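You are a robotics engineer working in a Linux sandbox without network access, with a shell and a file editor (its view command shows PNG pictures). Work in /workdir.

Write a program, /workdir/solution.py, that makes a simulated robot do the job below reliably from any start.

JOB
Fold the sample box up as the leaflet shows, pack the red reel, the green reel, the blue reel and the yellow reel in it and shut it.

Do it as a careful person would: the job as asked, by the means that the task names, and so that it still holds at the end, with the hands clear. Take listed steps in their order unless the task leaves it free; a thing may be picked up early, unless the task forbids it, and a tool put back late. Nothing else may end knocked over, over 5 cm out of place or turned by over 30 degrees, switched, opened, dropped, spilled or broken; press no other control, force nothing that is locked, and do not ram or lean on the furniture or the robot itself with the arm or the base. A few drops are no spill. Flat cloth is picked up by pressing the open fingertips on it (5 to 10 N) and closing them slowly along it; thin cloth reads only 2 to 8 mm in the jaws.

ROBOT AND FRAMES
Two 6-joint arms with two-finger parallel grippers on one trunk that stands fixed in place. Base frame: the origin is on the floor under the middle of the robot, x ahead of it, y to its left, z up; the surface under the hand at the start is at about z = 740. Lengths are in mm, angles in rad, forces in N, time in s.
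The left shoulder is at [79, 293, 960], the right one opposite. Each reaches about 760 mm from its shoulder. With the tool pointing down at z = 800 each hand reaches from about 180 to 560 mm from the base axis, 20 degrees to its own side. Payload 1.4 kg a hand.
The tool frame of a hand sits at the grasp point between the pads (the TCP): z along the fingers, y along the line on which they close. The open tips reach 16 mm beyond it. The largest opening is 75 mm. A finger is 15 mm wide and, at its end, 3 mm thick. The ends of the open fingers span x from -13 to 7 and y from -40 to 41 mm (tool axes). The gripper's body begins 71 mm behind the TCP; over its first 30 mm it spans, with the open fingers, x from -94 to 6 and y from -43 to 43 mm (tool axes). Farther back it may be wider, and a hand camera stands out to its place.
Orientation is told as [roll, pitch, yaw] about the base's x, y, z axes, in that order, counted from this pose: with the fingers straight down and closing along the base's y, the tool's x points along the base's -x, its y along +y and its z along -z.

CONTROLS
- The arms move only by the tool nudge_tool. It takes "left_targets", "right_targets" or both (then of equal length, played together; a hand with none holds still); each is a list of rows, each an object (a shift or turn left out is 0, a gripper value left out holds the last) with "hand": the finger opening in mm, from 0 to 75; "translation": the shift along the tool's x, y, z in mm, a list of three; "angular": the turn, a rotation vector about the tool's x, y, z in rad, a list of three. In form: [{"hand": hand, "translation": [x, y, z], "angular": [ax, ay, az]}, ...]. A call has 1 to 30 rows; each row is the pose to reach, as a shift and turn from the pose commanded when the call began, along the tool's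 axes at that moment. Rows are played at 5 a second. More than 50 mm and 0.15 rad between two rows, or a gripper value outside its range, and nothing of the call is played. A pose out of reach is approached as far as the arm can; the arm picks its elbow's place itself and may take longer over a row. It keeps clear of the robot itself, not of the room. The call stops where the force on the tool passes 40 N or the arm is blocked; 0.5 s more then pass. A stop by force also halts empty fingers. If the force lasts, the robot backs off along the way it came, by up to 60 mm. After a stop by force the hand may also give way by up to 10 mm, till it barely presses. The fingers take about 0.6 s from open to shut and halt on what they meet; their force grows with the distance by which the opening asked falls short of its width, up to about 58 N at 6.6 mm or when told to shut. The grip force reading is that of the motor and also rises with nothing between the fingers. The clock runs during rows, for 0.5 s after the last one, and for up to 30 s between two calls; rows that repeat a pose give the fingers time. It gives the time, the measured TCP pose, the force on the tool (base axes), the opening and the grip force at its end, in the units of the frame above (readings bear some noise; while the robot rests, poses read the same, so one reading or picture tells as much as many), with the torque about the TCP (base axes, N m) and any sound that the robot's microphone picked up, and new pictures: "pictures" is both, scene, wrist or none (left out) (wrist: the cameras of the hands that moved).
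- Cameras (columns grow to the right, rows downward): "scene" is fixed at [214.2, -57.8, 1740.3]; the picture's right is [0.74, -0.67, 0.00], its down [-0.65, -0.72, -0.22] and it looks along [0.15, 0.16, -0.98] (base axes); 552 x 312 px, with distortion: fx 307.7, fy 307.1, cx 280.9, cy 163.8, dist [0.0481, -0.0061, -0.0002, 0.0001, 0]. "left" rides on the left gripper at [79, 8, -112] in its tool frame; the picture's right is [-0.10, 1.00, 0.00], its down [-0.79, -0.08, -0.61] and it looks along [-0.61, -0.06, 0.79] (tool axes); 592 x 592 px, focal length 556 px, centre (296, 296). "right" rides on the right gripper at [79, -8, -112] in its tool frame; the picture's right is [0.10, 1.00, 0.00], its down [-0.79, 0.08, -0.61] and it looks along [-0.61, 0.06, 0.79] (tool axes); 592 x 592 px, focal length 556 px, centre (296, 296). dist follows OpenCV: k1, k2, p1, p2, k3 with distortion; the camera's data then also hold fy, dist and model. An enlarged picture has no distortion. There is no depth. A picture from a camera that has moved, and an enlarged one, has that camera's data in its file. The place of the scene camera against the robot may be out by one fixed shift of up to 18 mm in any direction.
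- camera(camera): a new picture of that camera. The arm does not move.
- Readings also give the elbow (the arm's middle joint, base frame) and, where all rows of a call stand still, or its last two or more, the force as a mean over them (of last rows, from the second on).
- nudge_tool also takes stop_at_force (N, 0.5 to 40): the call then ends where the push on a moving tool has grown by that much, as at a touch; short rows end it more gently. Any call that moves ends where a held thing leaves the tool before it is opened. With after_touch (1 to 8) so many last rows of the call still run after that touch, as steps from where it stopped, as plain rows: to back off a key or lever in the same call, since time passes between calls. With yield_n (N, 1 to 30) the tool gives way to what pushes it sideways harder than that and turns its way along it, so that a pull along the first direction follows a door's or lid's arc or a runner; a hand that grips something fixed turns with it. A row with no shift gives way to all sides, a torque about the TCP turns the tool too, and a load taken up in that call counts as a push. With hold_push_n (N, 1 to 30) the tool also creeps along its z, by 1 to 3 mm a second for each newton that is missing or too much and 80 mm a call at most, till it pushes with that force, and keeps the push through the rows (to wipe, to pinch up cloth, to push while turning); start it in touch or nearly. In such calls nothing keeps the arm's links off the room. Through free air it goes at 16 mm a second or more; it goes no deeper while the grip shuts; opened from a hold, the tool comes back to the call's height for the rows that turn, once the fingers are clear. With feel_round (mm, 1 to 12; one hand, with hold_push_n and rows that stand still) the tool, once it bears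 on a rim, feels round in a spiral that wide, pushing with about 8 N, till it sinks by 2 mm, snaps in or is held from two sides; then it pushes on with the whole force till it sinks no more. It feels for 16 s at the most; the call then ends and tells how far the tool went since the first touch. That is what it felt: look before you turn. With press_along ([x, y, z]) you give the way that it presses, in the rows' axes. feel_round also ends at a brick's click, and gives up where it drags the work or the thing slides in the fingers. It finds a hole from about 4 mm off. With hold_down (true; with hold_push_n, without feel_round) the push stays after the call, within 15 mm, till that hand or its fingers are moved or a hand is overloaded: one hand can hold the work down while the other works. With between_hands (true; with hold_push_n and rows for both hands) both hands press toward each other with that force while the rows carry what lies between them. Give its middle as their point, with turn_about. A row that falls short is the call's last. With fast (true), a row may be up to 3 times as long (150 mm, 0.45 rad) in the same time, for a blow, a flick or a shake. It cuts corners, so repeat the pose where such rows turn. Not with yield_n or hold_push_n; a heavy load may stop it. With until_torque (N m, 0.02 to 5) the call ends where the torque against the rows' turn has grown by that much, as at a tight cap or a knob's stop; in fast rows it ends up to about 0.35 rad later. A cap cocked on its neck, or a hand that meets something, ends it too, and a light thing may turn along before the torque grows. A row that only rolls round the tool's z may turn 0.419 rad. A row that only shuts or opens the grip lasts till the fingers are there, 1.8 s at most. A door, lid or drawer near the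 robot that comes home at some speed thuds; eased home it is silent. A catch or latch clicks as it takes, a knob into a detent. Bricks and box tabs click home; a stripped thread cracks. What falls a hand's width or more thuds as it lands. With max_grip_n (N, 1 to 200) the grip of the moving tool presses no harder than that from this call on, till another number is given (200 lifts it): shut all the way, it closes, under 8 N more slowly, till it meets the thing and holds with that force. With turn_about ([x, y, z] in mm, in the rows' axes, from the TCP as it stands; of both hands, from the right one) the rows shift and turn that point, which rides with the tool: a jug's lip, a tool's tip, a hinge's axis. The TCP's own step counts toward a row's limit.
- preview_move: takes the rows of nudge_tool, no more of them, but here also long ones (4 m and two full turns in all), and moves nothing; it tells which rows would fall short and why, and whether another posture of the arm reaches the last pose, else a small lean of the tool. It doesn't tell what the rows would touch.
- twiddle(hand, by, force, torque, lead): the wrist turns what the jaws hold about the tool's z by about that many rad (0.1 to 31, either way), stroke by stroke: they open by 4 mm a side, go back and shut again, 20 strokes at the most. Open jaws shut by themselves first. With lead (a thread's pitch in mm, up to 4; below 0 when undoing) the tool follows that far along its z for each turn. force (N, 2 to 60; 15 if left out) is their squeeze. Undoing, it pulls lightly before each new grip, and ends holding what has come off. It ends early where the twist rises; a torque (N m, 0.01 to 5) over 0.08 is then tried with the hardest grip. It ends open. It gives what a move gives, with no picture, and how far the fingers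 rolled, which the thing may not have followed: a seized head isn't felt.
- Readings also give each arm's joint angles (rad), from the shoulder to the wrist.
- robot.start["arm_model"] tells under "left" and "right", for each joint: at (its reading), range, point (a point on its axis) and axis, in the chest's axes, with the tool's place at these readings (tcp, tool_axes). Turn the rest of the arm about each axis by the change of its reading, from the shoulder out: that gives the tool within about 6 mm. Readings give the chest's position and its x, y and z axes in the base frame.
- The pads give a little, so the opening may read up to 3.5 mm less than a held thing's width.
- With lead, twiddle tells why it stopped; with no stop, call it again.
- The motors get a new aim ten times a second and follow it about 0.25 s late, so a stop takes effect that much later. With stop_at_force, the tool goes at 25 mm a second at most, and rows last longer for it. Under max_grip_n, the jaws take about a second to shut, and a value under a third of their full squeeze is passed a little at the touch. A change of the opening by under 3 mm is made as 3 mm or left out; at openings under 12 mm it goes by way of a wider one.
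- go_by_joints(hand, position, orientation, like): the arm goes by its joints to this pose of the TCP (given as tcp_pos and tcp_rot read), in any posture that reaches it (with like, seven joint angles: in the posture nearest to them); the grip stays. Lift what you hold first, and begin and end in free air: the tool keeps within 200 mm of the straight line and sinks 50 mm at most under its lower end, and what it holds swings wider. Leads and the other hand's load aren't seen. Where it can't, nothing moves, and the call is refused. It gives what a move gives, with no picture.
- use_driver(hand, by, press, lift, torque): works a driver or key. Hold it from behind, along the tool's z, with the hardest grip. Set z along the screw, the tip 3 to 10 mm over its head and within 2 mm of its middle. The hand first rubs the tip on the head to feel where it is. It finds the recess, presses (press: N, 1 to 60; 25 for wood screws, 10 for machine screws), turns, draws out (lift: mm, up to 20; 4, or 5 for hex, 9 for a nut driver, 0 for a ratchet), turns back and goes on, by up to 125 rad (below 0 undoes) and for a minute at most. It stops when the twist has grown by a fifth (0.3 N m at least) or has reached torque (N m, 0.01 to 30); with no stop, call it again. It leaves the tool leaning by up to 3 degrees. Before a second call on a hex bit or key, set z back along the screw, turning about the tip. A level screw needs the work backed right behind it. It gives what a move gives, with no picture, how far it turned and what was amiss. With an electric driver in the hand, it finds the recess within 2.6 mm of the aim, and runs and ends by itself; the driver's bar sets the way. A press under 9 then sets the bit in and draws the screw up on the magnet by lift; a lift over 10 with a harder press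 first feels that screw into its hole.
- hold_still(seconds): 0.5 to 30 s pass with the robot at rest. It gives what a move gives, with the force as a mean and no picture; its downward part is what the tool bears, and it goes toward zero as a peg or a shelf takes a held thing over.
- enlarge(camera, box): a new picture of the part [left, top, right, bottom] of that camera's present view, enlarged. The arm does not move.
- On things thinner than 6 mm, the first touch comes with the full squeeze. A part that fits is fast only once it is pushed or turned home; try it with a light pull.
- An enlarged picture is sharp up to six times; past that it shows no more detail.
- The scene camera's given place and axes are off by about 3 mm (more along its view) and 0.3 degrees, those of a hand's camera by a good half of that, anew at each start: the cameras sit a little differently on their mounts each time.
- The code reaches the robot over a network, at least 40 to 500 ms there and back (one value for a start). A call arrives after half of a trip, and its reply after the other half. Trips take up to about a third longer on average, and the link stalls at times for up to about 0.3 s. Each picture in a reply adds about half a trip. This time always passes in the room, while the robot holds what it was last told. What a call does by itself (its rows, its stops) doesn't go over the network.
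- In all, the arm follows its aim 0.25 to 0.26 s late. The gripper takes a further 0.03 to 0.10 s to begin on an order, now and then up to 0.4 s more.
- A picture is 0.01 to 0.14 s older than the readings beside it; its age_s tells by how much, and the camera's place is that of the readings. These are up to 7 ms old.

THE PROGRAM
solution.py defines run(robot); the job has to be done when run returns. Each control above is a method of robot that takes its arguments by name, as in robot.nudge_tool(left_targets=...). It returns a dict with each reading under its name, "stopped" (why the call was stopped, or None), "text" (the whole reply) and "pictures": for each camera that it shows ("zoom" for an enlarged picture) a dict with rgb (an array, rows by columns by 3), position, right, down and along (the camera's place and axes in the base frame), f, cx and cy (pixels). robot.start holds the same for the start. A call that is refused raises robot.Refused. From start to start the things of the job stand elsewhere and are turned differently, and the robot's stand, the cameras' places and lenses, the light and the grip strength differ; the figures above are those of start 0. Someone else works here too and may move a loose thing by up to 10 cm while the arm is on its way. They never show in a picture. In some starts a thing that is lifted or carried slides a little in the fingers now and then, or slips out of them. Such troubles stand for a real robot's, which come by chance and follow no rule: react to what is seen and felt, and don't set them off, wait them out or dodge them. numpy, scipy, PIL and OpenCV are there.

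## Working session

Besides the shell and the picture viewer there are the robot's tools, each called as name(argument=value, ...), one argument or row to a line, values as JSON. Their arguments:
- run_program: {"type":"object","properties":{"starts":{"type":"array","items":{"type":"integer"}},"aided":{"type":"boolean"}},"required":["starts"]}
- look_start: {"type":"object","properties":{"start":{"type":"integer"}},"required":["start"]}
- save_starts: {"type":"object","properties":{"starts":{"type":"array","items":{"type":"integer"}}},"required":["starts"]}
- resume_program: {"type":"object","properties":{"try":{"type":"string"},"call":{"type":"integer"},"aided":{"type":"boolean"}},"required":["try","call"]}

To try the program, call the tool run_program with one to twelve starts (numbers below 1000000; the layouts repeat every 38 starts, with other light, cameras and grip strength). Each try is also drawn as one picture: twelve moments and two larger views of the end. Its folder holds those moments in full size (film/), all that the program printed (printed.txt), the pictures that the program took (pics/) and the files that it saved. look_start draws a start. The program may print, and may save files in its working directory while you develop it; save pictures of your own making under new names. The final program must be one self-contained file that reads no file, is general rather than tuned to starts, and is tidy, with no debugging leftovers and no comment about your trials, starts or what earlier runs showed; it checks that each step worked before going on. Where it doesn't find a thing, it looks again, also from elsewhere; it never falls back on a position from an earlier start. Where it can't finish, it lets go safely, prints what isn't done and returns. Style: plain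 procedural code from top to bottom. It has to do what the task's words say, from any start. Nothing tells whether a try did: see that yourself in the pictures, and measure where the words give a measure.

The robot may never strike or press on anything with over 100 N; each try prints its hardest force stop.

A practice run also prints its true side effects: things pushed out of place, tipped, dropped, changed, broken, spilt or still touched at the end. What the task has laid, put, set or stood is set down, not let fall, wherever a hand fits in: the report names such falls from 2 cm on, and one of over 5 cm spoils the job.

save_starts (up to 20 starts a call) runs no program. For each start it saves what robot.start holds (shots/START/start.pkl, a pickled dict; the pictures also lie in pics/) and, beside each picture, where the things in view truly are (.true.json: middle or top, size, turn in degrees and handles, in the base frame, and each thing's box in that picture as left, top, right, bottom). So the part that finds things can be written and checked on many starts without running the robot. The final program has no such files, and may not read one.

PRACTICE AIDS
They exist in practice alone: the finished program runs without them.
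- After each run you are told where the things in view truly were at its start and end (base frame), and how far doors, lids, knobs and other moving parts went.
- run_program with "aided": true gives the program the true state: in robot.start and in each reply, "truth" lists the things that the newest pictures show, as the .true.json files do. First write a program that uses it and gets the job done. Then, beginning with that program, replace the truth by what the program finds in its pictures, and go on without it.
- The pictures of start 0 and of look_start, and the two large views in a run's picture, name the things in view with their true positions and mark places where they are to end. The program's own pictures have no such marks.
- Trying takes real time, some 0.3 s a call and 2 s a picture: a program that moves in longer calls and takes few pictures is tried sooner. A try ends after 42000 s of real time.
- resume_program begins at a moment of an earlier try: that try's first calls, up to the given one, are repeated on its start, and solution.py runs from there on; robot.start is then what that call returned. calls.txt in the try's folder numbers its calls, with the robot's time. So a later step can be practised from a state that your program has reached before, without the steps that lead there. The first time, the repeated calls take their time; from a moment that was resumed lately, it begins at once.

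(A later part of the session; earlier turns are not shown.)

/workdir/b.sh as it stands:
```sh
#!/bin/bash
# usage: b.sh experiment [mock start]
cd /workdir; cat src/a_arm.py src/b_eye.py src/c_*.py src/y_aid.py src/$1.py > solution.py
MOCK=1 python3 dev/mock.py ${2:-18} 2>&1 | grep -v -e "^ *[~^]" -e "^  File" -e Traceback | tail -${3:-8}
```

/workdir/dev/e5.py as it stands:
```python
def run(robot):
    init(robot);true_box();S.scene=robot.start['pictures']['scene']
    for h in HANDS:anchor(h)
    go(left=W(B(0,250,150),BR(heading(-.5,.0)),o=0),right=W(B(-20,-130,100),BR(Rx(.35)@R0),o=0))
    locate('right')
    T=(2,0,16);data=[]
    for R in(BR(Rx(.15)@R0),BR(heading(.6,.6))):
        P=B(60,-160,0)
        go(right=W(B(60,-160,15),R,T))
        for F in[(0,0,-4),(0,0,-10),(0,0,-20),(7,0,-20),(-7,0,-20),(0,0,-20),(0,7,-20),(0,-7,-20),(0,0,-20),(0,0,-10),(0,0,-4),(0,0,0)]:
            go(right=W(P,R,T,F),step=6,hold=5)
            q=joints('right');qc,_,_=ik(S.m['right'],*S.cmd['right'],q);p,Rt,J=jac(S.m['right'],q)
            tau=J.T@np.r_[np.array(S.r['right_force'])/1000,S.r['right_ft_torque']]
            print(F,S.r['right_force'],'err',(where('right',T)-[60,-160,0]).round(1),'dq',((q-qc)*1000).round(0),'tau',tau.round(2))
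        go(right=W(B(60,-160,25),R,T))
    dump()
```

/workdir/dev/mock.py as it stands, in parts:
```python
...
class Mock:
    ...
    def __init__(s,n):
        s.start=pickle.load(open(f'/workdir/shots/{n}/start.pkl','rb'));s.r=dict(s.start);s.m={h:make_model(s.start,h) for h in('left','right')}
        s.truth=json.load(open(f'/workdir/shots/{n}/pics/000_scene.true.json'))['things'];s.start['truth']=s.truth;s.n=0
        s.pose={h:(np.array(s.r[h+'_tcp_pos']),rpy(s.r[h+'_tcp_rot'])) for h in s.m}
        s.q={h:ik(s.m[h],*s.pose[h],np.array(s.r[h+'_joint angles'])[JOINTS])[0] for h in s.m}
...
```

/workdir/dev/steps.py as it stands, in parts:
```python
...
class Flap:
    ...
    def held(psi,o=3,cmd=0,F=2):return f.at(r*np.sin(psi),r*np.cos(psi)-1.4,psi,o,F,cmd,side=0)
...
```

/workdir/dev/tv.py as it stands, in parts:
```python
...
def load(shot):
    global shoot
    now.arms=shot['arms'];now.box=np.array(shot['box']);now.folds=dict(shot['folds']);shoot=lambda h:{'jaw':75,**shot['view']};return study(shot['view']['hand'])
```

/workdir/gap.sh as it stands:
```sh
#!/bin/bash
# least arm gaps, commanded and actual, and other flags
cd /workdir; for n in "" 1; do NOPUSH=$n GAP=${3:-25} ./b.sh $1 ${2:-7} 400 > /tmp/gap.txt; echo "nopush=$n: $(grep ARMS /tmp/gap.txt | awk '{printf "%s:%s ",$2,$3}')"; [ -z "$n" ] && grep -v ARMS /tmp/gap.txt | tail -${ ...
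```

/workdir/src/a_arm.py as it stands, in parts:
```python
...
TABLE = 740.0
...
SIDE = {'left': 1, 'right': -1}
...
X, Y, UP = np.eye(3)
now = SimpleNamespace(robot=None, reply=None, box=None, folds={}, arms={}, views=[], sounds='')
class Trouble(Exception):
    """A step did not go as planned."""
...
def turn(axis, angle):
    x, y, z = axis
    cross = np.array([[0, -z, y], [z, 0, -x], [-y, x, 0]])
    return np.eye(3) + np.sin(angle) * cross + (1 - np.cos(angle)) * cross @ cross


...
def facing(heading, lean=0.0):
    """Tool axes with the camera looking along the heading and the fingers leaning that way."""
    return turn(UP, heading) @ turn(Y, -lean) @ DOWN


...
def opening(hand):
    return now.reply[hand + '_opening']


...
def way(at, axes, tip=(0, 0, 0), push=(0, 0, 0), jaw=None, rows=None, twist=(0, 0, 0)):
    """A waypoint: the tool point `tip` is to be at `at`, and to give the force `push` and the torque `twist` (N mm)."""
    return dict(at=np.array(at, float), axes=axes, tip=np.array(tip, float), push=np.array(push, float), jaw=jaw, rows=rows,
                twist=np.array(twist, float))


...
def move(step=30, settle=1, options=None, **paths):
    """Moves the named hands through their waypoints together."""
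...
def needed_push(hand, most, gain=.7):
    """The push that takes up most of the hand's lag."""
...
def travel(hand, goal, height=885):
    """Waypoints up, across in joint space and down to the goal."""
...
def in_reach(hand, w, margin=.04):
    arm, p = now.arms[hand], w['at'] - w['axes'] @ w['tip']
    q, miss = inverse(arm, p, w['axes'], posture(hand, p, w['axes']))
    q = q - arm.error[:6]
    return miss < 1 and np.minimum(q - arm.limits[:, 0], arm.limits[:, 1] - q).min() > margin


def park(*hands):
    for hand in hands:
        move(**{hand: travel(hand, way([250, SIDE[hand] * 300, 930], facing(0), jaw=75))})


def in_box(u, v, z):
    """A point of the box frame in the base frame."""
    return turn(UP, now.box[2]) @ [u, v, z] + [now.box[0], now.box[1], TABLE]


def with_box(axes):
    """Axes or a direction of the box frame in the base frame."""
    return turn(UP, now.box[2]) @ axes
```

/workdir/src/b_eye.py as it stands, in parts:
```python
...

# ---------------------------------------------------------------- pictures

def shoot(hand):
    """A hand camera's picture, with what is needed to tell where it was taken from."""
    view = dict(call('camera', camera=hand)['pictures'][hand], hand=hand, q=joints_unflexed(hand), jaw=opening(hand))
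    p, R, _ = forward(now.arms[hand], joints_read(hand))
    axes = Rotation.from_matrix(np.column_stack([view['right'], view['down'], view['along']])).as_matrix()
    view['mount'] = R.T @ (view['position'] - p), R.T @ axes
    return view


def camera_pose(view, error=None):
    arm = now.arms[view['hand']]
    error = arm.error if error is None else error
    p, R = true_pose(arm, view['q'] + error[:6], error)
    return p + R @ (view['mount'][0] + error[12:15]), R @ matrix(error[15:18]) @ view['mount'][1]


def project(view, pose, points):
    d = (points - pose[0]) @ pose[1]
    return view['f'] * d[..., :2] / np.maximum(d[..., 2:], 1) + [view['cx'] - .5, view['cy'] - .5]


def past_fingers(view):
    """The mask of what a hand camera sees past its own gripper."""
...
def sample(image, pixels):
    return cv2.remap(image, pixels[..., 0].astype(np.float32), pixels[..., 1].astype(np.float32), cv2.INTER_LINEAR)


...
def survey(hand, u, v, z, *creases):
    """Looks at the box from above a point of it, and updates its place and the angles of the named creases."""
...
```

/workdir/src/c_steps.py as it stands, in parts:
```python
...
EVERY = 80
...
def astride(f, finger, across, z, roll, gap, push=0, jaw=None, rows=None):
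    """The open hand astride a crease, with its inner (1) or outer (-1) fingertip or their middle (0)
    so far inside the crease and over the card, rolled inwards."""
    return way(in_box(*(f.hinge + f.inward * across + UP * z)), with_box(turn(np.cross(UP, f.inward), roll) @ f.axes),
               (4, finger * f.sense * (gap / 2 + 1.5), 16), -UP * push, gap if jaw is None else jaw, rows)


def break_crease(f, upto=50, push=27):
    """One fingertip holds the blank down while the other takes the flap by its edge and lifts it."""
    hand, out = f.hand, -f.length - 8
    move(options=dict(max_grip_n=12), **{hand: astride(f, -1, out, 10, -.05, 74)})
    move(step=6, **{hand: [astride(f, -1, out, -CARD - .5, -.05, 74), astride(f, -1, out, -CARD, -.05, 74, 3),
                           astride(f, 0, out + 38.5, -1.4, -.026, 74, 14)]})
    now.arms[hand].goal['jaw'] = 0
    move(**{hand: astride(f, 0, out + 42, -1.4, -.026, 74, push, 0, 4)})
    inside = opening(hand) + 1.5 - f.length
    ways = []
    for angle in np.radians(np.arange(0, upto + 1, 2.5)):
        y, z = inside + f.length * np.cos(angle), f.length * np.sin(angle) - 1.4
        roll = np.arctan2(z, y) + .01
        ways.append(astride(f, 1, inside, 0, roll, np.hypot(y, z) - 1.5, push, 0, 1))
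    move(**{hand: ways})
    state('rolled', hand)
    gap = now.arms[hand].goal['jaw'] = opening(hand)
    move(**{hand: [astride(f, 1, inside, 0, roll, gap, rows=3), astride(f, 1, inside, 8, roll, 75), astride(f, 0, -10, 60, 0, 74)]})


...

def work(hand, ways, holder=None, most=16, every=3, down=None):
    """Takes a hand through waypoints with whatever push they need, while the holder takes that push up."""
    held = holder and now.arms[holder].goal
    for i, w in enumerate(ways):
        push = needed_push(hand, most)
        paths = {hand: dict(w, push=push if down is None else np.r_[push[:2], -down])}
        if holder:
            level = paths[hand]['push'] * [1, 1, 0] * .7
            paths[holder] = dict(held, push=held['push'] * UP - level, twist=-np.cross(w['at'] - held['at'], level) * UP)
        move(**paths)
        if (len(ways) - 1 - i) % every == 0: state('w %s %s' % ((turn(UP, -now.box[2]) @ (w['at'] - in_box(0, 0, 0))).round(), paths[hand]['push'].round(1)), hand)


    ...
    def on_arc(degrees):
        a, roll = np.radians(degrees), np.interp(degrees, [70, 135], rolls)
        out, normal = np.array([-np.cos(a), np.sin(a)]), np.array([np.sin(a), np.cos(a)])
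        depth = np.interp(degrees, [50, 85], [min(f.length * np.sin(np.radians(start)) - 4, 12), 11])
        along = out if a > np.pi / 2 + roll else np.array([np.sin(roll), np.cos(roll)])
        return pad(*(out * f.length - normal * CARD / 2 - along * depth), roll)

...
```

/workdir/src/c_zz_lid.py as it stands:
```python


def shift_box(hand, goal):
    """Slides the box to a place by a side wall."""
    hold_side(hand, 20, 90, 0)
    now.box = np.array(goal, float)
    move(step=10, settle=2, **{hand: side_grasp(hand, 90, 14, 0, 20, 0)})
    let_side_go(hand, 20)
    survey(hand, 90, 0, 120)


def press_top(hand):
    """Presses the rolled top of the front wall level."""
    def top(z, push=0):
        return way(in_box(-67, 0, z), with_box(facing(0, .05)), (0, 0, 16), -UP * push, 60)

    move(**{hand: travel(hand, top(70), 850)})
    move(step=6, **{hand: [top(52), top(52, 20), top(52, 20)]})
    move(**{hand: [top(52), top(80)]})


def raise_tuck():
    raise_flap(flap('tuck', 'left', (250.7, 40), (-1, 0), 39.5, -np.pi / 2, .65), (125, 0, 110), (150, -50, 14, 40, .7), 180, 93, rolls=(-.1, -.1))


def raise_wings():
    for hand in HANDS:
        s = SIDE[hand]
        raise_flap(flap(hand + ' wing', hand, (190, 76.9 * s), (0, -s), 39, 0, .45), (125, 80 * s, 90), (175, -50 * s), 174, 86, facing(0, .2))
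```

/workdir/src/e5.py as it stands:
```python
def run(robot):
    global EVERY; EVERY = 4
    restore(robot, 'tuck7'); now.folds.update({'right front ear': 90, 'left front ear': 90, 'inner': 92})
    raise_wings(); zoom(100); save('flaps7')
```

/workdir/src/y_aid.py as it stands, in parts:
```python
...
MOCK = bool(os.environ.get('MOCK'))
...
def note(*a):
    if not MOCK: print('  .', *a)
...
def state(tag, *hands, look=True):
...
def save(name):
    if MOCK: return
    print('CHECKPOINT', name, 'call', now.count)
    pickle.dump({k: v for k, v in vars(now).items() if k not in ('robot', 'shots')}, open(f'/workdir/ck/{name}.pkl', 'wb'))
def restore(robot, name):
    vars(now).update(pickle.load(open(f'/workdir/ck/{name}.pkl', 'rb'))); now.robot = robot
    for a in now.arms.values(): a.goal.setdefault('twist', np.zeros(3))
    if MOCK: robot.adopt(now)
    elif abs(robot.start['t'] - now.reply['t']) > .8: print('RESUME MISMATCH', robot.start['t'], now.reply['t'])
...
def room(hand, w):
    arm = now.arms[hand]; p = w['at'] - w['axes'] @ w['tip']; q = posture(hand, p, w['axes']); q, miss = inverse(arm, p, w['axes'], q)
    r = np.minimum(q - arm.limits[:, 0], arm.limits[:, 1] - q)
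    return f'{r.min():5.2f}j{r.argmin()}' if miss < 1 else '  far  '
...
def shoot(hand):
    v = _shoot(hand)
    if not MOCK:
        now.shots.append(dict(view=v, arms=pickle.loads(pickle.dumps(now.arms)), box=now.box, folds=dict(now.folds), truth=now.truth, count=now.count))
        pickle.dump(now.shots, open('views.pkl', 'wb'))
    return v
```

resume_program(
  try="078_start7",
  call=320,
  aided=true,
)

```text
start 7: the program ran to its end; ended at 1018 s after 256 calls; force stops 0; side effects: none; picture: runs/080_start7/film.png
truly, at the start (base frame, mm): sample box middle [306.0, -21.0, 741.0], turned -90.0 degrees; reel middle [336.0, 304.0, 754.0], turned 93.0 degrees; sample box inside top [307.0, -21.0, 743.0], turned -90.0 degrees; reel middle [246.0, 299.0, 754.0], turned 93.0 degrees; reel middle [303.0, -382.0, 754.0], turned -19.0 degrees; reel middle [332.0, -297.0, 754.0], turned -19.0 degrees; sample box left side middle [305.0, 85.0, 741.0], turned to -0.0 degrees (shut 90.0, open 0.0); sample box right back ear middle [401.0, -126.0, 741.0], turned to 0.0 degrees (shut 90.0, open 0.0); sample box right side middle [306.0, -126.0, 741.0], turned to -0.0 degrees (shut 90.0, open 0.0); sample box left back ear middle [400.0, 85.0, 741.0], turned to 0.0 degrees (shut 90.0, open 0.0); sample box left front ear middle [207.0, 84.0, 741.0], turned to -0.0 degrees (shut 90.0, open 0.0); sample box back wall middle [401.0, -20.0, 741.0], turned to -0.0 degrees (shut 90.0, open 0.0); sample box right lid wing middle [495.0, -115.0, 741.0], turned to 0.0 degrees (shut 90.0, open 0.0); sample box right front ear middle [209.0, -127.0, 741.0], turned to -0.0 degrees (shut 90.0, open 0.0); sample box front wall middle [210.0, -21.0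, 741.0], turned to -0.0 degrees (shut 90.0, open 0.0); second sample tray middle [318.0, -340.0, 746.0], turned -19.0 degrees
truly, at the end (base frame, mm): sample box middle [268.0, 6.0, 742.0], turned -86.0 degrees; reel middle [336.0, 304.0, 754.0], turned 93.0 degrees; sample box inside top [269.0, 6.0, 743.0], turned -86.0 degrees; reel middle [246.0, 299.0, 754.0], turned 93.0 degrees; reel middle [303.0, -382.0, 754.0], turned -19.0 degrees; reel middle [332.0, -297.0, 754.0], turned -19.0 degrees; first sample tray middle [291.0, 301.0, 746.0], turned 93.0 degrees; second sample tray middle [318.0, -340.0, 746.0], turned -19.0 degrees; sample box left side middle [261.0, 87.0, 766.0], turned to 89.0 degrees (shut 90.0, open 0.0); sample box right side middle [274.0, -76.0, 766.0], turned to 89.6 degrees (shut 90.0, open 0.0); sample box left back ear middle [329.0, 66.0, 766.0], turned to 94.8 degrees (shut 90.0, open 0.0); sample box right back ear middle [338.0, -44.0, 766.0], turned to 94.5 degrees (shut 90.0, open 0.0); sample box wall top middle [199.0, 1.0, 790.0], turned to 87.2 degrees (shut 90.0, open 0.0); sample box left lid wing middle [450.0, 98.0, 760.0], turned to 86.1 degrees (shut 90.0, open 0.0); sample box inner wall middle [203.0, 1.0, 766.0], turned to 91.9 degrees (shut 90.0, open 0.0); sample box front wall middle [196.0, 0.0, 766.0], turned to 89.4 degrees (shut 90.0, open 0.0)
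truly, parts that move: sample box left side turns from 90 (shut) to 0 (open) degrees: -0 at the start, -0 to 89.2 on the way, 89 at the end; sample box right back ear turns from 90 (shut) to 0 (open) degrees: 0 at the start, 0 to 94.6 on the way, 94.5 at the end; sample box right side turns from 90 (shut) to 0 (open) degrees: -0 at the start, -0 to 89.8 on the way, 89.6 at the end; sample box left back ear turns from 90 (shut) to 0 (open) degrees: 0 at the start, 0 to 94.8 on the way, 94.8 at the end; sample box left front ear turns from 90 (shut) to 0 (open) degrees: -0 at the start, -0 to -0 on the way, -0 at the end; sample box back wall turns from 90 (shut) to 0 (open) degrees: -0 at the start, -0.1 to -0 on the way, -0 at the end; sample box right lid wing turns from 90 (shut) to 0 (open) degrees: 0 at the start, 0 to 165.8 on the way, 95.6 at the end; sample box right front ear turns from 90 (shut) to 0 (open) degrees: -0 at the start, -0 to -0 on the way, -0 at the end
3.1 g0 | 267,3,742 y2 t0  
w [190. -49.   6.] [-0.7 -0.6  0.4] #436 r e[0,1,1] F[-2,-1,1] o33.1 g0 | 267,3,742 y2 t0  
  . fit 41 41 [272.81   0.54   1.41]
  . right wing 25 15.0
now #442 | 267,3,742 y2 t0  
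w [ 190. -108.   11.] [-0.   0.8  0.3] #449 r e[0,1,-4] F[0,-2,-3] o31.9 g1 | 267,4,742 y3 t0 rw=24 
w [190. -96.  23.] [-0.1  0.3  0.9] #454 r e[1,3,4] F[0,-1,-2] o31.9 g0 | 267,4,742 y3 t0  
w [190. -80.  29.] [ 0.3  0.  -1.4] #459 r e[-3,-3,-7] F[6,2,-2] o31.9 g0 | 267,4,742 y3 t0  
w [190. -68.  28.] [-0.2 -0.3  1.3] #464 r e[0,0,1] F[4,2,-1] o31.9 g0 | 267,4,742 y3 t0  
w [190. -58.  22.] [ 0.2 -0.2  0.2] #469 r e[2,1,4] F[1,0,2] o31.9 g0 | 267,4,742 y3 t0  
w [190. -51.  12.] [ 0.  -0.2  0.2] #474 r e[1,0,1] F[-3,-2,2] o31.9 g0 | 267,4,742 y3 t0  
w [190. -49.   6.] [-0.6 -0.4  0. ] #479 r e[0,0,-1] F[-3,-2,1] o31.9 g0 | 267,4,742 y3 t0  
  . fit 41 41 [272.95   1.72   2.37]
  . right wing 24 14.6
now #485 | 267,4,742 y3 t0  
w [ 190. -106.   14.] [-0.5  0.5  1.2] #493 r e[-4,-1,-2] F[0,-2,-3] o33.1 g0 | 267,5,742 y4 t0 lw=87 
w [190. -93.  25.] [-0.1  0.3 -0.3] #498 r e[0,1,1] F[-4,-2,1] o32.7 g0 | 267,5,742 y4 t0  
w [190. -79.  29.] [ 0.  -0.3  0.9] #503 r e[0,0,-1] F[8,4,-2] o32.7 g0 | 267,5,742 y4 t0  
w [190. -67.  28.] [-0.  -0.3  1.2] #508 r e[-1,1,0] F[4,3,-1] o32.7 g0 | 267,5,742 y4 t0  
w [190. -57.  21.] [ 0.  -0.5  1.2] #513 r e[2,1,4] F[2,1,1] o32.7 g0 | 267,5,742 y4 t0  
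w [190. -51.  11.] [-0.1 -0.3  0.4] #518 r e[5,1,5] F[0,-1,2] o32.7 g0 | 267,5,742 y4 t0  
w [190. -49.   6.] [-0.7 -0.4  0.5] #523 r e[0,0,-2] F[-2,-1,1] o32.7 g0 | 267,5,742 y4 t0  
  . fit 41 41 [273.76   3.33   3.35]
  . right wing 24 14.5
now #529 | 267,5,742 y4 t0  
w [ 190. -106.   14.] [-0.1  0.6  1.5] #537 r e[0,-2,0] F[6,0,-2] o33.1 g0 | 267,6,742 y4 t0 rw=30 
w [190. -93.  25.] [-0.3  2.3  1.7] #542 r e[-1,-7,0] F[-1,-5,-2] o33.4 g2 | 267,6,742 y4 t0 rw=47 
w [190. -79.  29.] [ 0.1  4.9 -0.1] #547 r e[-1,6,3] F[6,-1,1] o33.4 g1 | 267,6,742 y4 t0 rw=89 
w [190. -67.  28.] [ 1.   2.8 -1.6] #552 r e[1,1,2] F[4,-1,2] o33.4 g1 | 267,6,742 y4 t0 rw=99 
w [190. -57.  21.] [ 0.9  3.1 -3.3] #557 r e[2,1,4] F[-1,-1,5] o33.1 g0 | 267,6,742 y4 t0 rw=120 
w [190. -51.  11.] [ 0.3  1.5 -3.6] #562 r e[3,5,2] F[-8,-4,6] o33.1 g0 | 267,6,742 y4 t0 rw=152 
w [190. -49.   6.] [-0.5 -0.5 -4.3] #567 r e[4,5,1] F[-3,-1,6] o33.1 g0 | 268,6,742 y4 t0 rw=166 
  . fit 39 41 [272.68   4.18   3.74]
  . right wing 97 18.4
now #573 | 268,6,742 y4 t0 rw=96 
CHECKPOINT flaps7 call 576
```

```bash
cd /workdir; head -24 runs/080_start7/printed.txt | cut -c1-150; grep -n "def sweep" -A24 src/c_steps.py
```

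```text
  . fit 78 91 [272.2   -1.28   0.6 ]
rolled #328 l e[-5,-16,-10] F[1,1,25] o13.7 g0 | 266,3,742 y1 t0 lw=4 
  . fit 43 43 [272.07   1.35   0.88]
  . left wing 2 14.6
now #332 | 266,3,742 y1 t0  
rolled #338 l e[-6,2,-1] F[-1,-1,28] o55.5 g9 | 266,5,742 y1 t0 lw=54 
  . fit 40 41 [271.6    2.08   0.75]
  . left wing 27 13.5
now #342 | 266,4,742 y1 t0 lw=25 
w [190. 107.  12.] [ 0.4 -1.1  0.1] #349 l e[-2,3,-5] F[0,2,-4] o33.4 g1 | 266,4,742 y1 t0 lw=28 
w [190.  95.  24.] [ 0.3 -2.3  1.8] #354 l e[-2,7,-2] F[0,5,-3] o33.4 g2 | 266,4,742 y1 t0 lw=51 
w [190.  80.  29.] [ 1.1 -3.7  0.1] #359 l e[-2,-1,2] F[1,2,0] o33.4 g2 | 266,4,742 y1 t0 lw=84 
w [190.  68.  28.] [ 1.8 -2.9 -1. ] #364 l e[-1,-2,2] F[4,-1,1] o33.4 g0 | 266,4,742 y1 t0 lw=105 
w [190.  57.  22.] [ 0.6 -2.5 -1.9] #369 l e[11,-1,6] F[-1,2,5] o33.4 g0 | 266,4,742 y1 t0 lw=120 
w [190.  51.  12.] [-2.4 -1.4 -2.3] #374 l e[8,-4,5] F[0,1,4] o33.1 g0 | 266,4,742 y1 t0 lw=149 
w [190.  49.   6.] [-3.1 -0.1 -3. ] #379 l e[-1,-3,0] F[-1,1,5] o33.1 g0 | 266,4,742 y1 t0 lw=168 
  . fit 39 41 [271.64   2.57   0.25]
  . left wing 99 18.4
now #385 | 266,4,742 y1 t0 lw=97 
  . fit 88 92 [271.72   2.08   0.59]
rolled #394 r e[-4,-1,-1] F[-1,-3,29] o57.8 g9 | 266,2,742 y1 t0 rw=52 
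  . fit 43 43 [270.82   0.07   0.18]
  . right wing 24 14.9
now #398 | 266,2,742 y0 t0 rw=22 
93:def sweep(f, upto, holder, gap=32, rolls=(-.15, -.48)):
94-    """The outer finger's pad takes the raised flap by its edge and carries it over, then its tip presses it down."""
95-    hand, start = f.hand, now.folds[f.name]
96-
97-    def pad(across, z, roll):
98-        axes = with_box(turn(np.cross(UP, f.inward), roll) @ f.axes)
99-        return way(in_box(*(f.hinge + f.inward * across + UP * (z - CARD / 2))), axes, (4, -f.sense * gap / 2, 16), jaw=gap)
100-
101-    def on_arc(degrees):
102-        a, roll = np.radians(degrees), np.interp(degrees, [70, 135], rolls)
103-        out, normal = np.array([-np.cos(a), np.sin(a)]), np.array([np.sin(a), np.cos(a)])
104-        depth = np.interp(degrees, [50, 85], [min(f.length * np.sin(np.radians(start)) - 4, 12), 11])
105-        along = out if a > np.pi / 2 + roll else np.array([np.sin(roll), np.cos(roll)])
106-        return pad(*(out * f.length - normal * CARD / 2 - along * depth), roll)
107-
108-    first = on_arc(start)
109-    outside = dict(first, at=first['at'] - with_box(f.inward) * 9)
110-    move(step=12, **{hand: [raised(outside, 40), outside, first, dict(first, push=with_box(f.inward) * 1.5)]})
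111-    work(hand, [on_arc(a) for a in np.r_[np.linspace(start + 4, upto, int((upto - start) / 6)), upto, upto]], holder, 8, every=EVERY)
112-    ease_off(hand, [on_arc(a) for a in np.arange(upto, 55, -8)] + [pad(-f.length * .6, f.length + 25, rolls[0])], holder)
113-
114-
115-def truth_folds(name, guess):
116-    state('now'); now.folds = {**now.folds, name: guess, **true_folds()} if not MOCK else dict(now.folds, **{name: guess})
117-
```

```bash
cd /workdir; python3 - <<'EOF'
s=open('src/c_steps.py').read()
s=s.replace('''def work(hand, ways, holder=None, most=16, every=3, down=None):''','''def work(hand, ways, holder=None, most=16, every=3, down=None, least=None):''')
s=s.replace('''        push = needed_push(hand, most)
''','''        push = needed_push(hand, most)
        if least is not None:
            push = push + least * max(0, 1 - push @ least / (least @ least))
''')
s=s.replace('''dict(first, push=with_box(f.inward) * 1.5)]})
    work(hand, [on_arc(a) for a in np.r_[np.linspace(start + 4, upto, int((upto - start) / 6)), upto, upto]], holder, 8, every=EVERY)
''','''dict(first, push=with_box(f.inward) * 2)]})
    work(hand, [on_arc(a) for a in np.arange(start + 3, 70, 6)], holder, 8, every=EVERY, least=with_box(f.inward) * 2)
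    work(hand, [on_arc(a) for a in np.r_[np.arange(max(start + 3, 72), upto, 6), upto, upto]], holder, 8, every=EVERY)
''')
s=s.replace('''    now.arms[hand].goal['jaw'] = 0
    move(**{hand: astride(f, 0, out + 42, -1.4, -.026, 74, push, 0, 4)})
''','''    now.arms[hand].goal['jaw'] = 0; state('down', hand)
    move(**{hand: astride(f, 0, out + 42, -1.4, -.026, 74, push, 0, 4)}); state('gripped', hand)
''')
s=s.replace("    move(**{hand: ways})\n    state('rolled', hand)","    for k in 0, 3, 6, 9: move(**{hand: ways[k:k + 3] if k < 9 else ways[k:]}); state('rolled', hand)")
open('src/c_steps.py','w').write(s)
EOF
sed -i 's/(175, -50 \* s), 174/(175, -38 * s), 174/' src/c_zz_lid.py; sed -i 's/EVERY = 4/EVERY = 9/' src/e5.py; ./gap.sh e5 7 12;./b.sh e5 7 20
```

```text
nopush=: 14:9 64:10 65:11 
mock ok 102 calls
nopush=1: 14:9 37:10 38:8 39:8 40:8 41:10 42:11 43:11 44:8 64:10 65:11 87:11 88:9 89:7 90:6 91:6 92:7 93:7 94:7 
   ARMS 14 9 [[451.0, 91.0, 825.0], [441.0, -36.0, 813.0]] ([(3, -84, 65, -62), (3, -84, 65, -62)], [501.0, 23.0, 913.0])
   ARMS 64 10 [[446.0, 38.0, 842.0], [454.0, -85.0, 825.0]] ([(3, -76, 39, -45), (3, -84, 65, -62)], [483.0, -4.0, 917.0])
mock ok 102 calls
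```

resume_program(
  try="078_start7",
  call=320,
  aided=true,
)

```text
start 7: the program ran to its end; ended at 851 s after 142 calls; force stops 0; side effects: none; picture: runs/081_start7/film.png
truly, at the start (base frame, mm): sample box middle [306.0, -21.0, 741.0], turned -90.0 degrees; reel middle [336.0, 304.0, 754.0], turned 93.0 degrees; sample box inside top [307.0, -21.0, 743.0], turned -90.0 degrees; reel middle [246.0, 299.0, 754.0], turned 93.0 degrees; reel middle [303.0, -382.0, 754.0], turned -19.0 degrees; reel middle [332.0, -297.0, 754.0], turned -19.0 degrees; sample box left side middle [305.0, 85.0, 741.0], turned to -0.0 degrees (shut 90.0, open 0.0); sample box right back ear middle [401.0, -126.0, 741.0], turned to 0.0 degrees (shut 90.0, open 0.0); sample box right side middle [306.0, -126.0, 741.0], turned to -0.0 degrees (shut 90.0, open 0.0); sample box left back ear middle [400.0, 85.0, 741.0], turned to 0.0 degrees (shut 90.0, open 0.0); sample box left front ear middle [207.0, 84.0, 741.0], turned to -0.0 degrees (shut 90.0, open 0.0); sample box back wall middle [401.0, -20.0, 741.0], turned to -0.0 degrees (shut 90.0, open 0.0); sample box right lid wing middle [495.0, -115.0, 741.0], turned to 0.0 degrees (shut 90.0, open 0.0); sample box right front ear middle [209.0, -127.0, 741.0], turned to -0.0 degrees (shut 90.0, open 0.0); sample box front wall middle [210.0, -21.0, 741.0], turned to -0.0 degrees (shut 90.0, open 0.0); second sample tray middle [318.0, -340.0, 746.0], turned -19.0 degrees
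truly, at the end (base frame, mm): sample box middle [266.0, 3.0, 742.0], turned -89.0 degrees; reel middle [336.0, 304.0, 754.0], turned 93.0 degrees; sample box inside top [268.0, 3.0, 743.0], turned -89.0 degrees; reel middle [246.0, 299.0, 754.0], turned 93.0 degrees; reel middle [303.0, -382.0, 754.0], turned -19.0 degrees; reel middle [332.0, -297.0, 754.0], turned -19.0 degrees; first sample tray middle [291.0, 301.0, 746.0], turned 93.0 degrees; second sample tray middle [318.0, -340.0, 746.0], turned -19.0 degrees; sample box left side middle [265.0, 85.0, 766.0], turned to 89.1 degrees (shut 90.0, open 0.0); sample box right side middle [268.0, -79.0, 766.0], turned to 89.7 degrees (shut 90.0, open 0.0); sample box left back ear middle [331.0, 59.0, 766.0], turned to 94.8 degrees (shut 90.0, open 0.0); sample box right back ear middle [333.0, -51.0, 766.0], turned to 94.5 degrees (shut 90.0, open 0.0); sample box wall top middle [198.0, 2.0, 790.0], turned to 87.2 degrees (shut 90.0, open 0.0); sample box inner wall middle [202.0, 2.0, 766.0], turned to 91.9 degrees (shut 90.0, open 0.0); sample box front wall middle [195.0, 2.0, 766.0], turned to 89.4 degrees (shut 90.0, open 0.0); sample box left lid wing middle [454.0, 82.0, 760.0], turned to 92.6 degrees (shut 90.0, open 0.0)
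truly, parts that move: sample box left side turns from 90 (shut) to 0 (open) degrees: -0 at the start, -0 to 89.1 on the way, 89.1 at the end; sample box right back ear turns from 90 (shut) to 0 (open) degrees: 0 at the start, 0 to 94.5 on the way, 94.5 at the end; sample box right side turns from 90 (shut) to 0 (open) degrees: -0 at the start, -0 to 89.7 on the way, 89.7 at the end; sample box left back ear turns from 90 (shut) to 0 (open) degrees: 0 at the start, 0 to 94.8 on the way, 94.8 at the end; sample box left front ear turns from 90 (shut) to 0 (open) degrees: -0 at the start, -0 to -0 on the way, -0 at the end; sample box back wall turns from 90 (shut) to 0 (open) degrees: -0 at the start, -0.1 to -0 on the way, -0 at the end; sample box right lid wing turns from 90 (shut) to 0 (open) degrees: 0 at the start, 0 to 163.5 on the way, 93.6 at the end; sample box right front ear turns from 90 (shut) to 0 (open) degrees: -0 at the start, -0 to -0 on the way, -0 at the end
,1,742 y1 t0  
gripped #328 l e[-6,2,-4] F[0,1,27] o65.7 g14 | 266,2,742 y1 t0  
rolled #330 l e[-6,0,-4] F[0,3,28] o65.7 g14 | 266,2,742 y1 t0 lw=6 
rolled #332 l e[-6,0,-5] F[-1,2,28] o65.4 g11 | 266,2,742 y1 t0 lw=12 
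rolled #334 l e[-7,1,-5] F[-1,4,27] o64.6 g8 | 266,2,742 y1 t0 lw=20 
rolled #336 l e[-6,-22,-13] F[3,-7,24] o0.0 g41 | 266,5,742 y2 t0 lw=5 
  . fit 42 42 [271.86   2.45   1.18]
  . left wing 2 13.0
now #340 | 266,4,742 y1 t0  
down #344 l e[-3,-1,-2] F[-1,3,15] o74.5 g0 | 266,4,742 y1 t0  
gripped #346 l e[-6,2,-5] F[-1,3,28] o65.7 g17 | 266,6,742 y2 t0  
rolled #348 l e[-5,0,-4] F[-1,3,27] o65.4 g15 | 266,6,742 y2 t0 lw=12 
rolled #350 l e[-6,1,-5] F[-1,2,28] o65.0 g12 | 266,6,742 y2 t0 lw=18 
rolled #352 l e[-7,0,-5] F[-2,2,27] o64.2 g7 | 266,6,742 y2 t0 lw=26 
rolled #354 l e[-7,3,-1] F[-2,2,29] o54.3 g10 | 266,6,742 y2 t0 lw=55 
  . fit 40 42 [272.95   1.21   1.62]
  . left wing 31 13.8
now #358 | 266,4,742 y1 t0 lw=26 
w [190.  94.  24.] [-0.1 -4.   0.7] #369 l e[-1,5,-1] F[-1,5,-2] o31.2 g2 | 266,4,742 y1 t0 lw=56 
w [190.  88.  27.] [-0.  -4.5  0.6] #371 l e[0,0,3] F[-1,5,-1] o31.2 g2 | 266,4,742 y1 t0 lw=72 
w [190.  62.  25.] [ 1.5 -2.5 -1.1] #381 l e[7,-1,2] F[4,0,0] o31.2 g1 | 266,4,742 y1 t0 lw=113 
w [190.  49.   6.] [-2.6 -1.2 -3.1] #391 l e[5,-5,3] F[3,1,4] o30.8 g0 | 266,4,742 y1 t0 lw=162 
  . fit 39 41 [273.22   2.11   1.05]
  . left wing 96 18.6
now #397 | 266,4,742 y1 t0 lw=93 
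  . fit 85 93 [272.09   2.21   0.75]
down #404 r e[-2,-1,-1] F[-2,-3,13] o74.9 g0 | 266,4,742 y1 t0  
gripped #406 r e[-5,-2,-4] F[0,-1,26] o63.8 g14 | 266,3,742 y1 t0  
rolled #408 r e[-5,1,-4] F[-1,-2,26] o63.8 g13 | 266,3,742 y1 t0 rw=7 
rolled #410 r e[-5,0,-5] F[-1,-2,26] o63.5 g11 | 266,3,742 y1 t0 rw=13 
rolled #412 r e[-6,0,-5] F[-2,-2,27] o62.7 g8 | 266,3,742 y1 t0 rw=20 
rolled #414 r e[-5,-1,0] F[0,1,29] o55.5 g9 | 266,3,742 y1 t0 rw=50 
  . fit 42 42 [271.8    0.97   0.49]
  . right wing 24 14.4
now #418 | 266,3,742 y1 t0 rw=22 
w [190. -90.  26.] [-0.3  3.5  2.5] #431 r e[0,0,2] F[-3,-5,-2] o32.7 g2 | 266,3,742 y1 t0 rw=70 
w [190. -88.  27.] [-0.1  3.5  2. ] #433 r e[-1,2,2] F[1,-4,-2] o32.7 g2 | 266,3,742 y1 t0 rw=76 
w [190. -62.  25.] [ 1.9  3.1 -1.5] #443 r e[-1,4,2] F[3,-1,2] o32.7 g1 | 266,3,742 y1 t0 rw=121 
w [190. -49.   6.] [ 0.6  0.4 -3.8] #453 r e[7,4,4] F[-5,-1,4] o32.3 g0 | 266,3,742 y1 t0 rw=164 
  . fit 41 43 [272.94   0.45   0.55]
  . right wing 95 18.5
now #459 | 266,3,742 y1 t0 rw=94 
CHECKPOINT flaps7 call 462
```

```bash
cd /workdir; python3 - <<'EOF'
s=open('src/c_steps.py').read()
s=s.replace("max_grip_n=12","max_grip_n=15").replace("; state('down', hand)","").replace("; state('gripped', hand)","")
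s=s.replace("    for k in 0, 3, 6, 9: move(**{hand: ways[k:k + 3] if k < 9 else ways[k:]}); state('rolled', hand)","    move(**{hand: ways}); state('rolled', hand)")
open('src/c_steps.py','w').write(s)
import json,glob,numpy as np,pickle
for n in range(20):
    T={}
    for f in sorted(glob.glob(f'shots/{n}/pics/*.true.json')):
        for t in json.load(open(f))['things']:
            T[t['name'],tuple(np.round(t.get('centre',t.get('top',[0,0,0]))))]=t
    b=[t for (k,_),t in T.items() if k=='sample box'];c=pickle.load(open(f'shots/{n}/start.pkl','rb'))['pictures']['scene']
    print(n,[(*map(int,t['centre'][:2]),round(t['yaw']+90)) for t in b],'trays',[(*map(int,t['centre'][:2]),round(t['yaw'])) for (k,_),t in T.items() if 'tray' in k],'reels',[tuple(map(int,t['centre'][:2])) for (k,_),t in T.items() if 'reel' in k and 'goal' not in k],'cam',np.round(c['position']).astype(int).tolist(),c['rgb'].shape[:2],round(c['f']))
print([t for (k,_),t in T.items() if 'reel' in k][0])
EOF
```

```text
0 [(408, 40, 12)] trays [(337, 362, 152)] reels [(358, 402), (316, 322), (393, -199), (473, -239)] cam [214, -58, 1740] (312, 552) 308
1 [(423, -22, -28)] trays [(414, -297, 67)] reels [(389, 422), (411, 335), (455, -314), (372, -279)] cam [65, -302, 2049] (312, 552) 433
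2 [(369, -59, -2)] trays [(415, -324, -147), (326, 208, -79)] reels [(281, 200), (370, 216), (391, -286), (439, -362)] cam [267, -198, 1744] (312, 552) 363
3 [(421, 24, -16)] trays [(521, -241, -111)] reels [(497, 382), (502, 472), (479, -225), (563, -257)] cam [330, 6, 1770] (312, 552) 300
4 [(379, 53, 14)] trays [(450, 319, 3)] reels [(453, 274), (448, 364), (452, -263), (488, -180)] cam [218, -182, 1687] (312, 552) 368
5 [(403, 73, -6)] trays [(365, 426, -106), (336, -206, 86)] reels [(322, 439), (409, 414), (381, -209), (291, -202)] cam [-71, 175, 2128] (312, 552) 433
6 [(430, 7, -15)] trays [(449, 300, -101)] reels [(405, 309), (493, 291), (506, -311), (567, -377)] cam [330, -248, 1783] (312, 552) 318
7 [(306, -21, 0)] trays [(318, -340, -19)] reels [(336, 304), (246, 299), (303, -382), (332, -297)] cam [97, -323, 2144] (312, 552) 433
8 [(412, -81, -22)] trays [(456, 228, -154), (383, -345, -151)] reels [(436, 268), (476, 187), (362, -306), (405, -384)] cam [63, -8, 2089] (312, 552) 433
9 [(367, -59, -26)] trays [(394, -360, 179)] reels [(523, 202), (434, 213), (395, -315), (393, -405)] cam [258, -35, 1833] (312, 552) 339
10 [(304, -37, -18)] trays [(266, 228, 176)] reels [(270, 273), (263, 183), (388, -281), (453, -343)] cam [263, -109, 1760] (312, 552) 377
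11 [(412, 100, 9)] trays [(365, -184, 85), (398, 347, 114)] reels [(439, 366), (357, 329), (409, -188), (320, -180)] cam [63, 52, 1717] (312, 552) 355
12 [(312, 80, -19)] trays [(403, -203, -120), (325, 389, -14)] reels [(314, 345), (336, 432), (364, -180), (442, -225)] cam [91, 50, 1748] (312, 552) 356
13 [(401, 98, 29)] trays [(418, 389, 72), (368, -235, 143)] reels [(461, 375), (376, 402), (395, -199), (341, -271)] cam [291, -75, 1801] (312, 552) 360
14 [(467, 71, 21)] trays [(425, -259, 21)] reels [(527, 411), (489, 329), (441, -301), (409, -217)] cam [410, 4, 1784] (312, 552) 274
15 [(302, 13, 8)] trays [(452, 329, -142)] reels [(424, 364), (480, 293), (359, -273), (444, -303)] cam [124, -181, 1698] (312, 552) 382
16 [(305, -77, -9)] trays [] reels [(409, 269), (436, 183), (238, -372), (326, -353)] cam [269, -171, 1764] (312, 552) 354
17 [(426, 15, 28)] trays [(416, -244, 109)] reels [(415, 393), (502, 419), (458, -230), (373, -259)] cam [206, 36, 2153] (312, 552) 433
18 [(363, 3, -3)] trays [] reels [(473, 238), (388, 265), (500, -299), (426, -247)] cam [148, -132, 1706] (312, 552) 396
19 [(453, 55, 8)] trays [(495, -241, 48)] reels [(452, 293), (496, 372), (529, -271), (462, -211)] cam [345, -88, 1787] (312, 552) 364
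{'name': 'reel', 'centre': [452.0, 293.0, 754.0], 'size': [54.0, 54.0, 20.0], 'yaw': -29.0, 'tilt': 0, 'foot_top_z': [744.0, 764.0], 'box': [227, 116, 245, 135]}
```

```bash
cd /workdir; cat > /tmp/t.py <<'EOF'
import json,glob,numpy as np,cv2
from PIL import Image
rows=[];W=[]
for n in range(20):
    for cam in 'scene','left','right':
        im=np.array(Image.open(f'shots/{n}/pics/000_{cam}.png').convert('RGB'));hsv=cv2.cvtColor(im.astype(np.float32)/255,cv2.COLOR_RGB2HSV)
        for t in json.load(open(f'shots/{n}/pics/000_{cam}.true.json'))['things']:
            if t['name']=='reel':
                l,u,r,d=t['box'];p=hsv[max(u,0):d,max(l,0):r].reshape(-1,3);p=p[(p[:,1]>.45)&(p[:,2]>.25)]
                if len(p)>40: rows.append((*np.median(np.c_[(p[:,0]+30)%360-30,p[:,1:]],0),n,cam))
        if cam!='scene':
            p=hsv[:200].reshape(-1,3);p=p[(p[:,0]>10)&(p[:,0]<70)&(p[:,2]>.2)]
            if len(p)>20000:W.append((*np.percentile(p[:,0],[1,99]),*np.percentile(p[:,1],[50,99])))
R=np.array([r[:3] for r in rows])
for a,b in(-30,15),(15,80),(80,180),(180,300):
    k=(R[:,0]>=a)&(R[:,0]<b);print(a,b,k.sum(),R[k].min(0).round(2),R[k].max(0).round(2))
W=np.array(W);print(W.min(0).round(2),W.max(0).round(2))
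print([ (round(r[0]),round(float(r[1]),2),r[3],r[4][0]) for r in rows if 15<r[0]<80])
EOF
python3 /tmp/t.py
```

```text
Traceback (most recent call last):
  File "/tmp/t.py", line 9, in <module>
    l,u,r,d=t['box'];p=hsv[max(u,0):d,max(l,0):r].reshape(-1,3);p=p[(p[:,1]>.45)&(p[:,2]>.25)]
            ~^^^^^^^
KeyError: 'box'
```

```bash
cd /workdir; sed -i "s/if t\['name'\]=='reel':/if t['name']=='reel' and 'box' in t:/" /tmp/t.py; python3 /tmp/t.py
```

```text
-30 15 30 [-2.12  0.46  0.28] [4.43 0.75 1.  ]
15 80 38 [41.03  0.61  0.41] [51.97  0.88  1.  ]
80 180 25 [127.5    0.46   0.31] [145.41   0.63   0.87]
180 300 33 [217.16   0.51   0.28] [224.86   0.73   0.89]
[10.91 33.56  0.24  0.29] [36.67 67.5   0.46  0.82]
[(49, 0.66, 0, 's'), (45, 0.81, 0, 'r'), (49, 0.71, 1, 's'), (47, 0.77, 1, 'r'), (52, 0.72, 2, 's'), (50, 0.72, 2, 'r'), (46, 0.7, 3, 's'), (46, 0.75, 4, 's'), (44, 0.82, 4, 'r'), (51, 0.72, 5, 's'), (47, 0.78, 5, 'r'), (47, 0.7, 6, 's'), (42, 0.79, 6, 'r'), (47, 0.7, 7, 's'), (48, 0.76, 7, 'r'), (47, 0.72, 8, 's'), (46, 0.67, 9, 's'), (47, 0.82, 9, 'r'), (46, 0.76, 10, 's'), (45, 0.74, 10, 'r'), (44, 0.76, 11, 's'), (46, 0.73, 11, 'r'), (44, 0.61, 12, 's'), (46, 0.69, 12, 'r'), (44, 0.72, 13, 's'), (45, 0.81, 13, 'r'), (49, 0.64, 14, 's'), (48, 0.79, 14, 'r'), (44, 0.78, 15, 's'), (45, 0.8, 15, 'r'), (47, 0.73, 16, 's'), (47, 0.78, 16, 'r'), (47, 0.72, 17, 's'), (41, 0.88, 17, 'r'), (42, 0.61, 18, 's'), (43, 0.79, 18, 'r'), (45, 0.79, 19, 's'), (46, 0.76, 19, 'r')]
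```

```bash
cd /workdir; python3 - <<'EOF'
import json,glob,numpy as np,cv2
from PIL import Image
ims=[]
for n in range(20):
    for cam in 'left','right':
        im=np.array(Image.open(f'shots/{n}/pics/000_{cam}.png').convert('RGB'))
        for t in json.load(open(f'shots/{n}/pics/000_{cam}.true.json'))['things']:
            if t['name']=='reel' and 'box' in t:
                l,u,r,d=t['box']
                if l>5 and u>5 and r<585 and d<480: ims.append(cv2.resize(im[max(u-5,0):d+5,max(l-5,0):r+5],(130,130),interpolation=cv2.INTER_CUBIC))
ims=ims[:40];ims+=[ims[0]*0]*(-len(ims)%10)
Image.fromarray(np.vstack([np.hstack(ims[i:i+10]) for i in range(0,len(ims),10)])).save('pics/a.png')
EOF
```

```text
(no output)
```

View /workdir/pics/a.png

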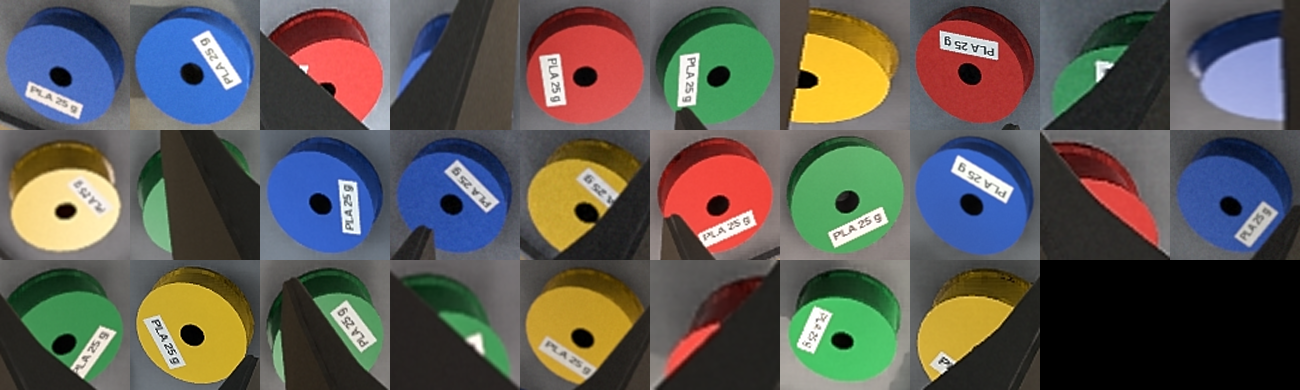

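```bash
cd /workdir; cat > src/c_zy_reels.py <<'EOF'


# ---------------------------------------------------------------- the reels

REEL_WIDTH, REEL_TOP = 54, 23
# Reel: its hue, the hand on its side and its place in the box.
REELS = {'red': (0, 'left', (36, 32)), 'green': (135, 'left', (-18, 32)),
         'blue': (222, 'right', (36, -32)), 'yellow': (46, 'right', (-18, -32))}


def spot_reels(hand):
    """Where a hand's camera sees reels: each is found by its dark hole and named by the hue round that."""
    view = shoot(hand)
    eye, axes = pose = camera_pose(view)
    middle, steps = eye + axes[:, 2] * (TABLE + REEL_TOP - eye[2]) / axes[2, 2], np.arange(-280, 280, .8)
    grid = np.stack(np.meshgrid(middle[0] + steps, middle[1] + steps, TABLE + REEL_TOP), -1)[:, :, 0]
    rgb = cv2.GaussianBlur(np.float32(view['rgb']), (0, 0), .8) * past_fingers(view)[..., None]
    plan = sample(rgb, project(view, pose, grid))
    ring = np.abs(np.hypot(*np.mgrid[-12:13, -12:13]) - 11) < .7
    bright = plan.max(2)
    holes = cv2.erode(bright, np.uint8(ring), borderValue=0) > 1.7 * cv2.blur(bright, (5, 5)) + 12
    found = {}
    for column, row in cv2.connectedComponentsWithStats(np.uint8(holes))[3][1:]:
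        around = np.median(cv2.getRectSubPix(plan, ring.shape, (column, row))[ring], axis=0)
        hue, saturation, _ = cv2.cvtColor(np.float32([[around]]) / 255, cv2.COLOR_RGB2HSV)[0, 0]
        for colour, (own, _, _) in REELS.items():
            if saturation > .15 and abs((hue - own + 180) % 360 - 180) < (12 if own < 90 else 30):
                found[colour] = grid[0, 0, :2] + .8 * np.array([column, row])
    note('reels', {c: p.round(1).tolist() for c, p in found.items()})
    return found


def at_reel(spot, heading, up=0, back=0, jaw=None, push=0):
    """The fingers on both sides of a reel, leaning so that they take up least room."""
    return way([*spot[:2], TABLE + 9 + up], facing(heading, .35), (0, 0, 16 + back), -UP * push, jaw)


def search(hand, colour):
    """Looks for a reel on a hand's side of the table and in the box."""
    s = SIDE[hand]
    for x, y in (330, 290), (230, 290), (330, 400), (330, 180), (420, 330), (420, 200), (230, 400), (230, 180), (300, 40), (400, 40):
        move(settle=2, **{hand: travel(hand, way([x, s * y, 930], facing(0, -.1), jaw=75))})
        spot = spot_reels(hand).get(colour)
        if spot is not None:
            return spot
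    raise Trouble(f'the {colour} reel is not to be seen')


def heading_for(hand, spot, attempt):
    """A heading at which the hand can take a reel and stays off the robot's platform."""
    reach = spot - now.arms[hand].points[0][:2]
    headings = np.arctan2(reach[1], reach[0]) - SIDE[hand] * np.array([0, .7, -.7, 1.2, -1.2, 1.6, -1.6])
    good = [heading for heading in headings if spot[0] - 135 * np.cos(heading) - 60 * abs(np.sin(heading)) > 172
            and all(in_reach(hand, at_reel(spot, heading, *offset)) for offset in ((0, 0), (0, 75), (125, 0)))]
    if not good:
        raise Trouble(f'a reel at {spot.round()} is out of reach')
    return good[attempt % len(good)]


def pick(hand, colour, spot, attempt):
    """Looks at a reel from close by until it is under the fingers and takes it; tells whether it is held."""
    for _ in range(4):
        heading = heading_for(hand, spot, attempt)
        move(settle=2, **{hand: travel(hand, at_reel(spot, heading, 0, 75, 75), 835)})
        last, spot = spot, spot_reels(hand).get(colour)
        if spot is None:
            spot = search(hand, colour)
        elif np.linalg.norm(spot - last) < 12:
            move(step=15, **{hand: [at_reel(spot, heading, 22), at_reel(spot, heading)]})
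            width = grip(hand, at_reel(spot, heading), 25); state('grip', hand)
            if abs(width - REEL_WIDTH + 1) < 5:
                move(step=15, **{hand: at_reel(spot, heading, 70)})
                return opening(hand) > REEL_WIDTH - 6
            move(**{hand: [at_reel(spot, heading, jaw=75), at_reel(spot, heading, 70)]})
            break
    return False


def put(hand, u, v):
    """Lowers the held reel where there is room, slides it to its place and lets go."""
    heading, start = now.box[2], in_box(u - 10, v, 0)
    move(**{hand: travel(hand, at_reel(start, heading, 65), 835)})
    move(step=8, **{hand: [at_reel(start, heading, 1), at_reel(in_box(u, v, 0), heading, 0), at_reel(in_box(u, v, 0), heading, -1, push=1)]})
    state('put', hand)
    jaw = now.arms[hand].goal['jaw'] = opening(hand) + 7
    move(step=12, **{hand: [dict(at_reel(in_box(u, v, 0), heading, jaw=jaw), rows=3), at_reel(in_box(u, v, 0), heading, 70)]})


def reels_in_box(hand):
    """The places, in the box frame, of the reels that lie in the box."""
    survey(hand, -40, 0, 130)
    move(settle=2, **{hand: way(in_box(-25, 0, 125), with_box(facing(0, -.3)))})
    spots = {colour: (spot - now.box[:2]) @ turn(UP, now.box[2])[:2, :2] for colour, spot in spot_reels(hand).items()}
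    note('in box', {c: p.round(1).tolist() for c, p in spots.items()})
    return spots


def pack(colour):
    _, hand, place = REELS[colour]
    reels_in_box(hand)
    if pick(hand, colour, search(hand, colour), 0):
        put(hand, *place)
    park(hand)
EOF
cat >> src/y_aid.py <<'EOF'
if MOCK:
    def spot_reels(hand):
        shoot(hand); r = [np.array(t['centre'][:2]) for f in ('scene', 'left', 'right') for t in __import__('json').load(open(f"/workdir/shots/{__import__('sys').argv[1]}/pics/000_{f}.true.json"))['things'] if t['name'] == 'reel']
        r = sorted({tuple(p) for p in r}, key=lambda p: -p[1])
        return dict(zip(REELS, map(np.array, r)))
    _grip = grip
    def grip(hand, w, force):
        o = _grip(hand, w, force)
        if w['tip'][2] == 16 and abs(w['at'][2] - 749) < .1: o = now.reply[hand + '_opening'] = now.arms[hand].goal['jaw'] = 53
        return o
EOF
cat > src/e5.py <<'EOF'
def run(robot):
    restore(robot, 'flaps7')
    shift_box('left', (345, 0, 0)); park('left')
    for colour in REELS: pack(colour)
    reels_in_box('left'); park('left'); save('packed7')
EOF
./gap.sh e5 7 12;./b.sh e5 7 20
```

```text
nopush=: 
   room left 468 -0.113 [435.   0. 860.] [0.63 1.3  0.23 1.65 1.6  0.62]
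    m=Mock(int(sys.argv[1]));g['run'](m);print('mock ok',m.n,'calls')
    shift_box('left', (345, 0, 0)); park('left')
    survey(hand, 90, 0, 120)
    move(settle=2, **{hand: travel(hand, way(in_box(u - back, v, z + higher), with_box(facing(0)), jaw=75), 850)})
    raise Trouble(f'the {hand} hand cannot reach {min(plan, key=lambda row: row.room).goal["at"].round()}')
<run_path>.Trouble: the left hand cannot reach [435.   0. 860.]
nopush=1: 
   room left 468 -0.113 [435.   0. 860.] [0.63 1.3  0.23 1.65 1.6  0.62]
    m=Mock(int(sys.argv[1]));g['run'](m);print('mock ok',m.n,'calls')
    shift_box('left', (345, 0, 0)); park('left')
    survey(hand, 90, 0, 120)
    move(settle=2, **{hand: travel(hand, way(in_box(u - back, v, z + higher), with_box(facing(0)), jaw=75), 850)})
    raise Trouble(f'the {hand} hand cannot reach {min(plan, key=lambda row: row.room).goal["at"].round()}')
<run_path>.Trouble: the left hand cannot reach [435.   0. 860.]
```

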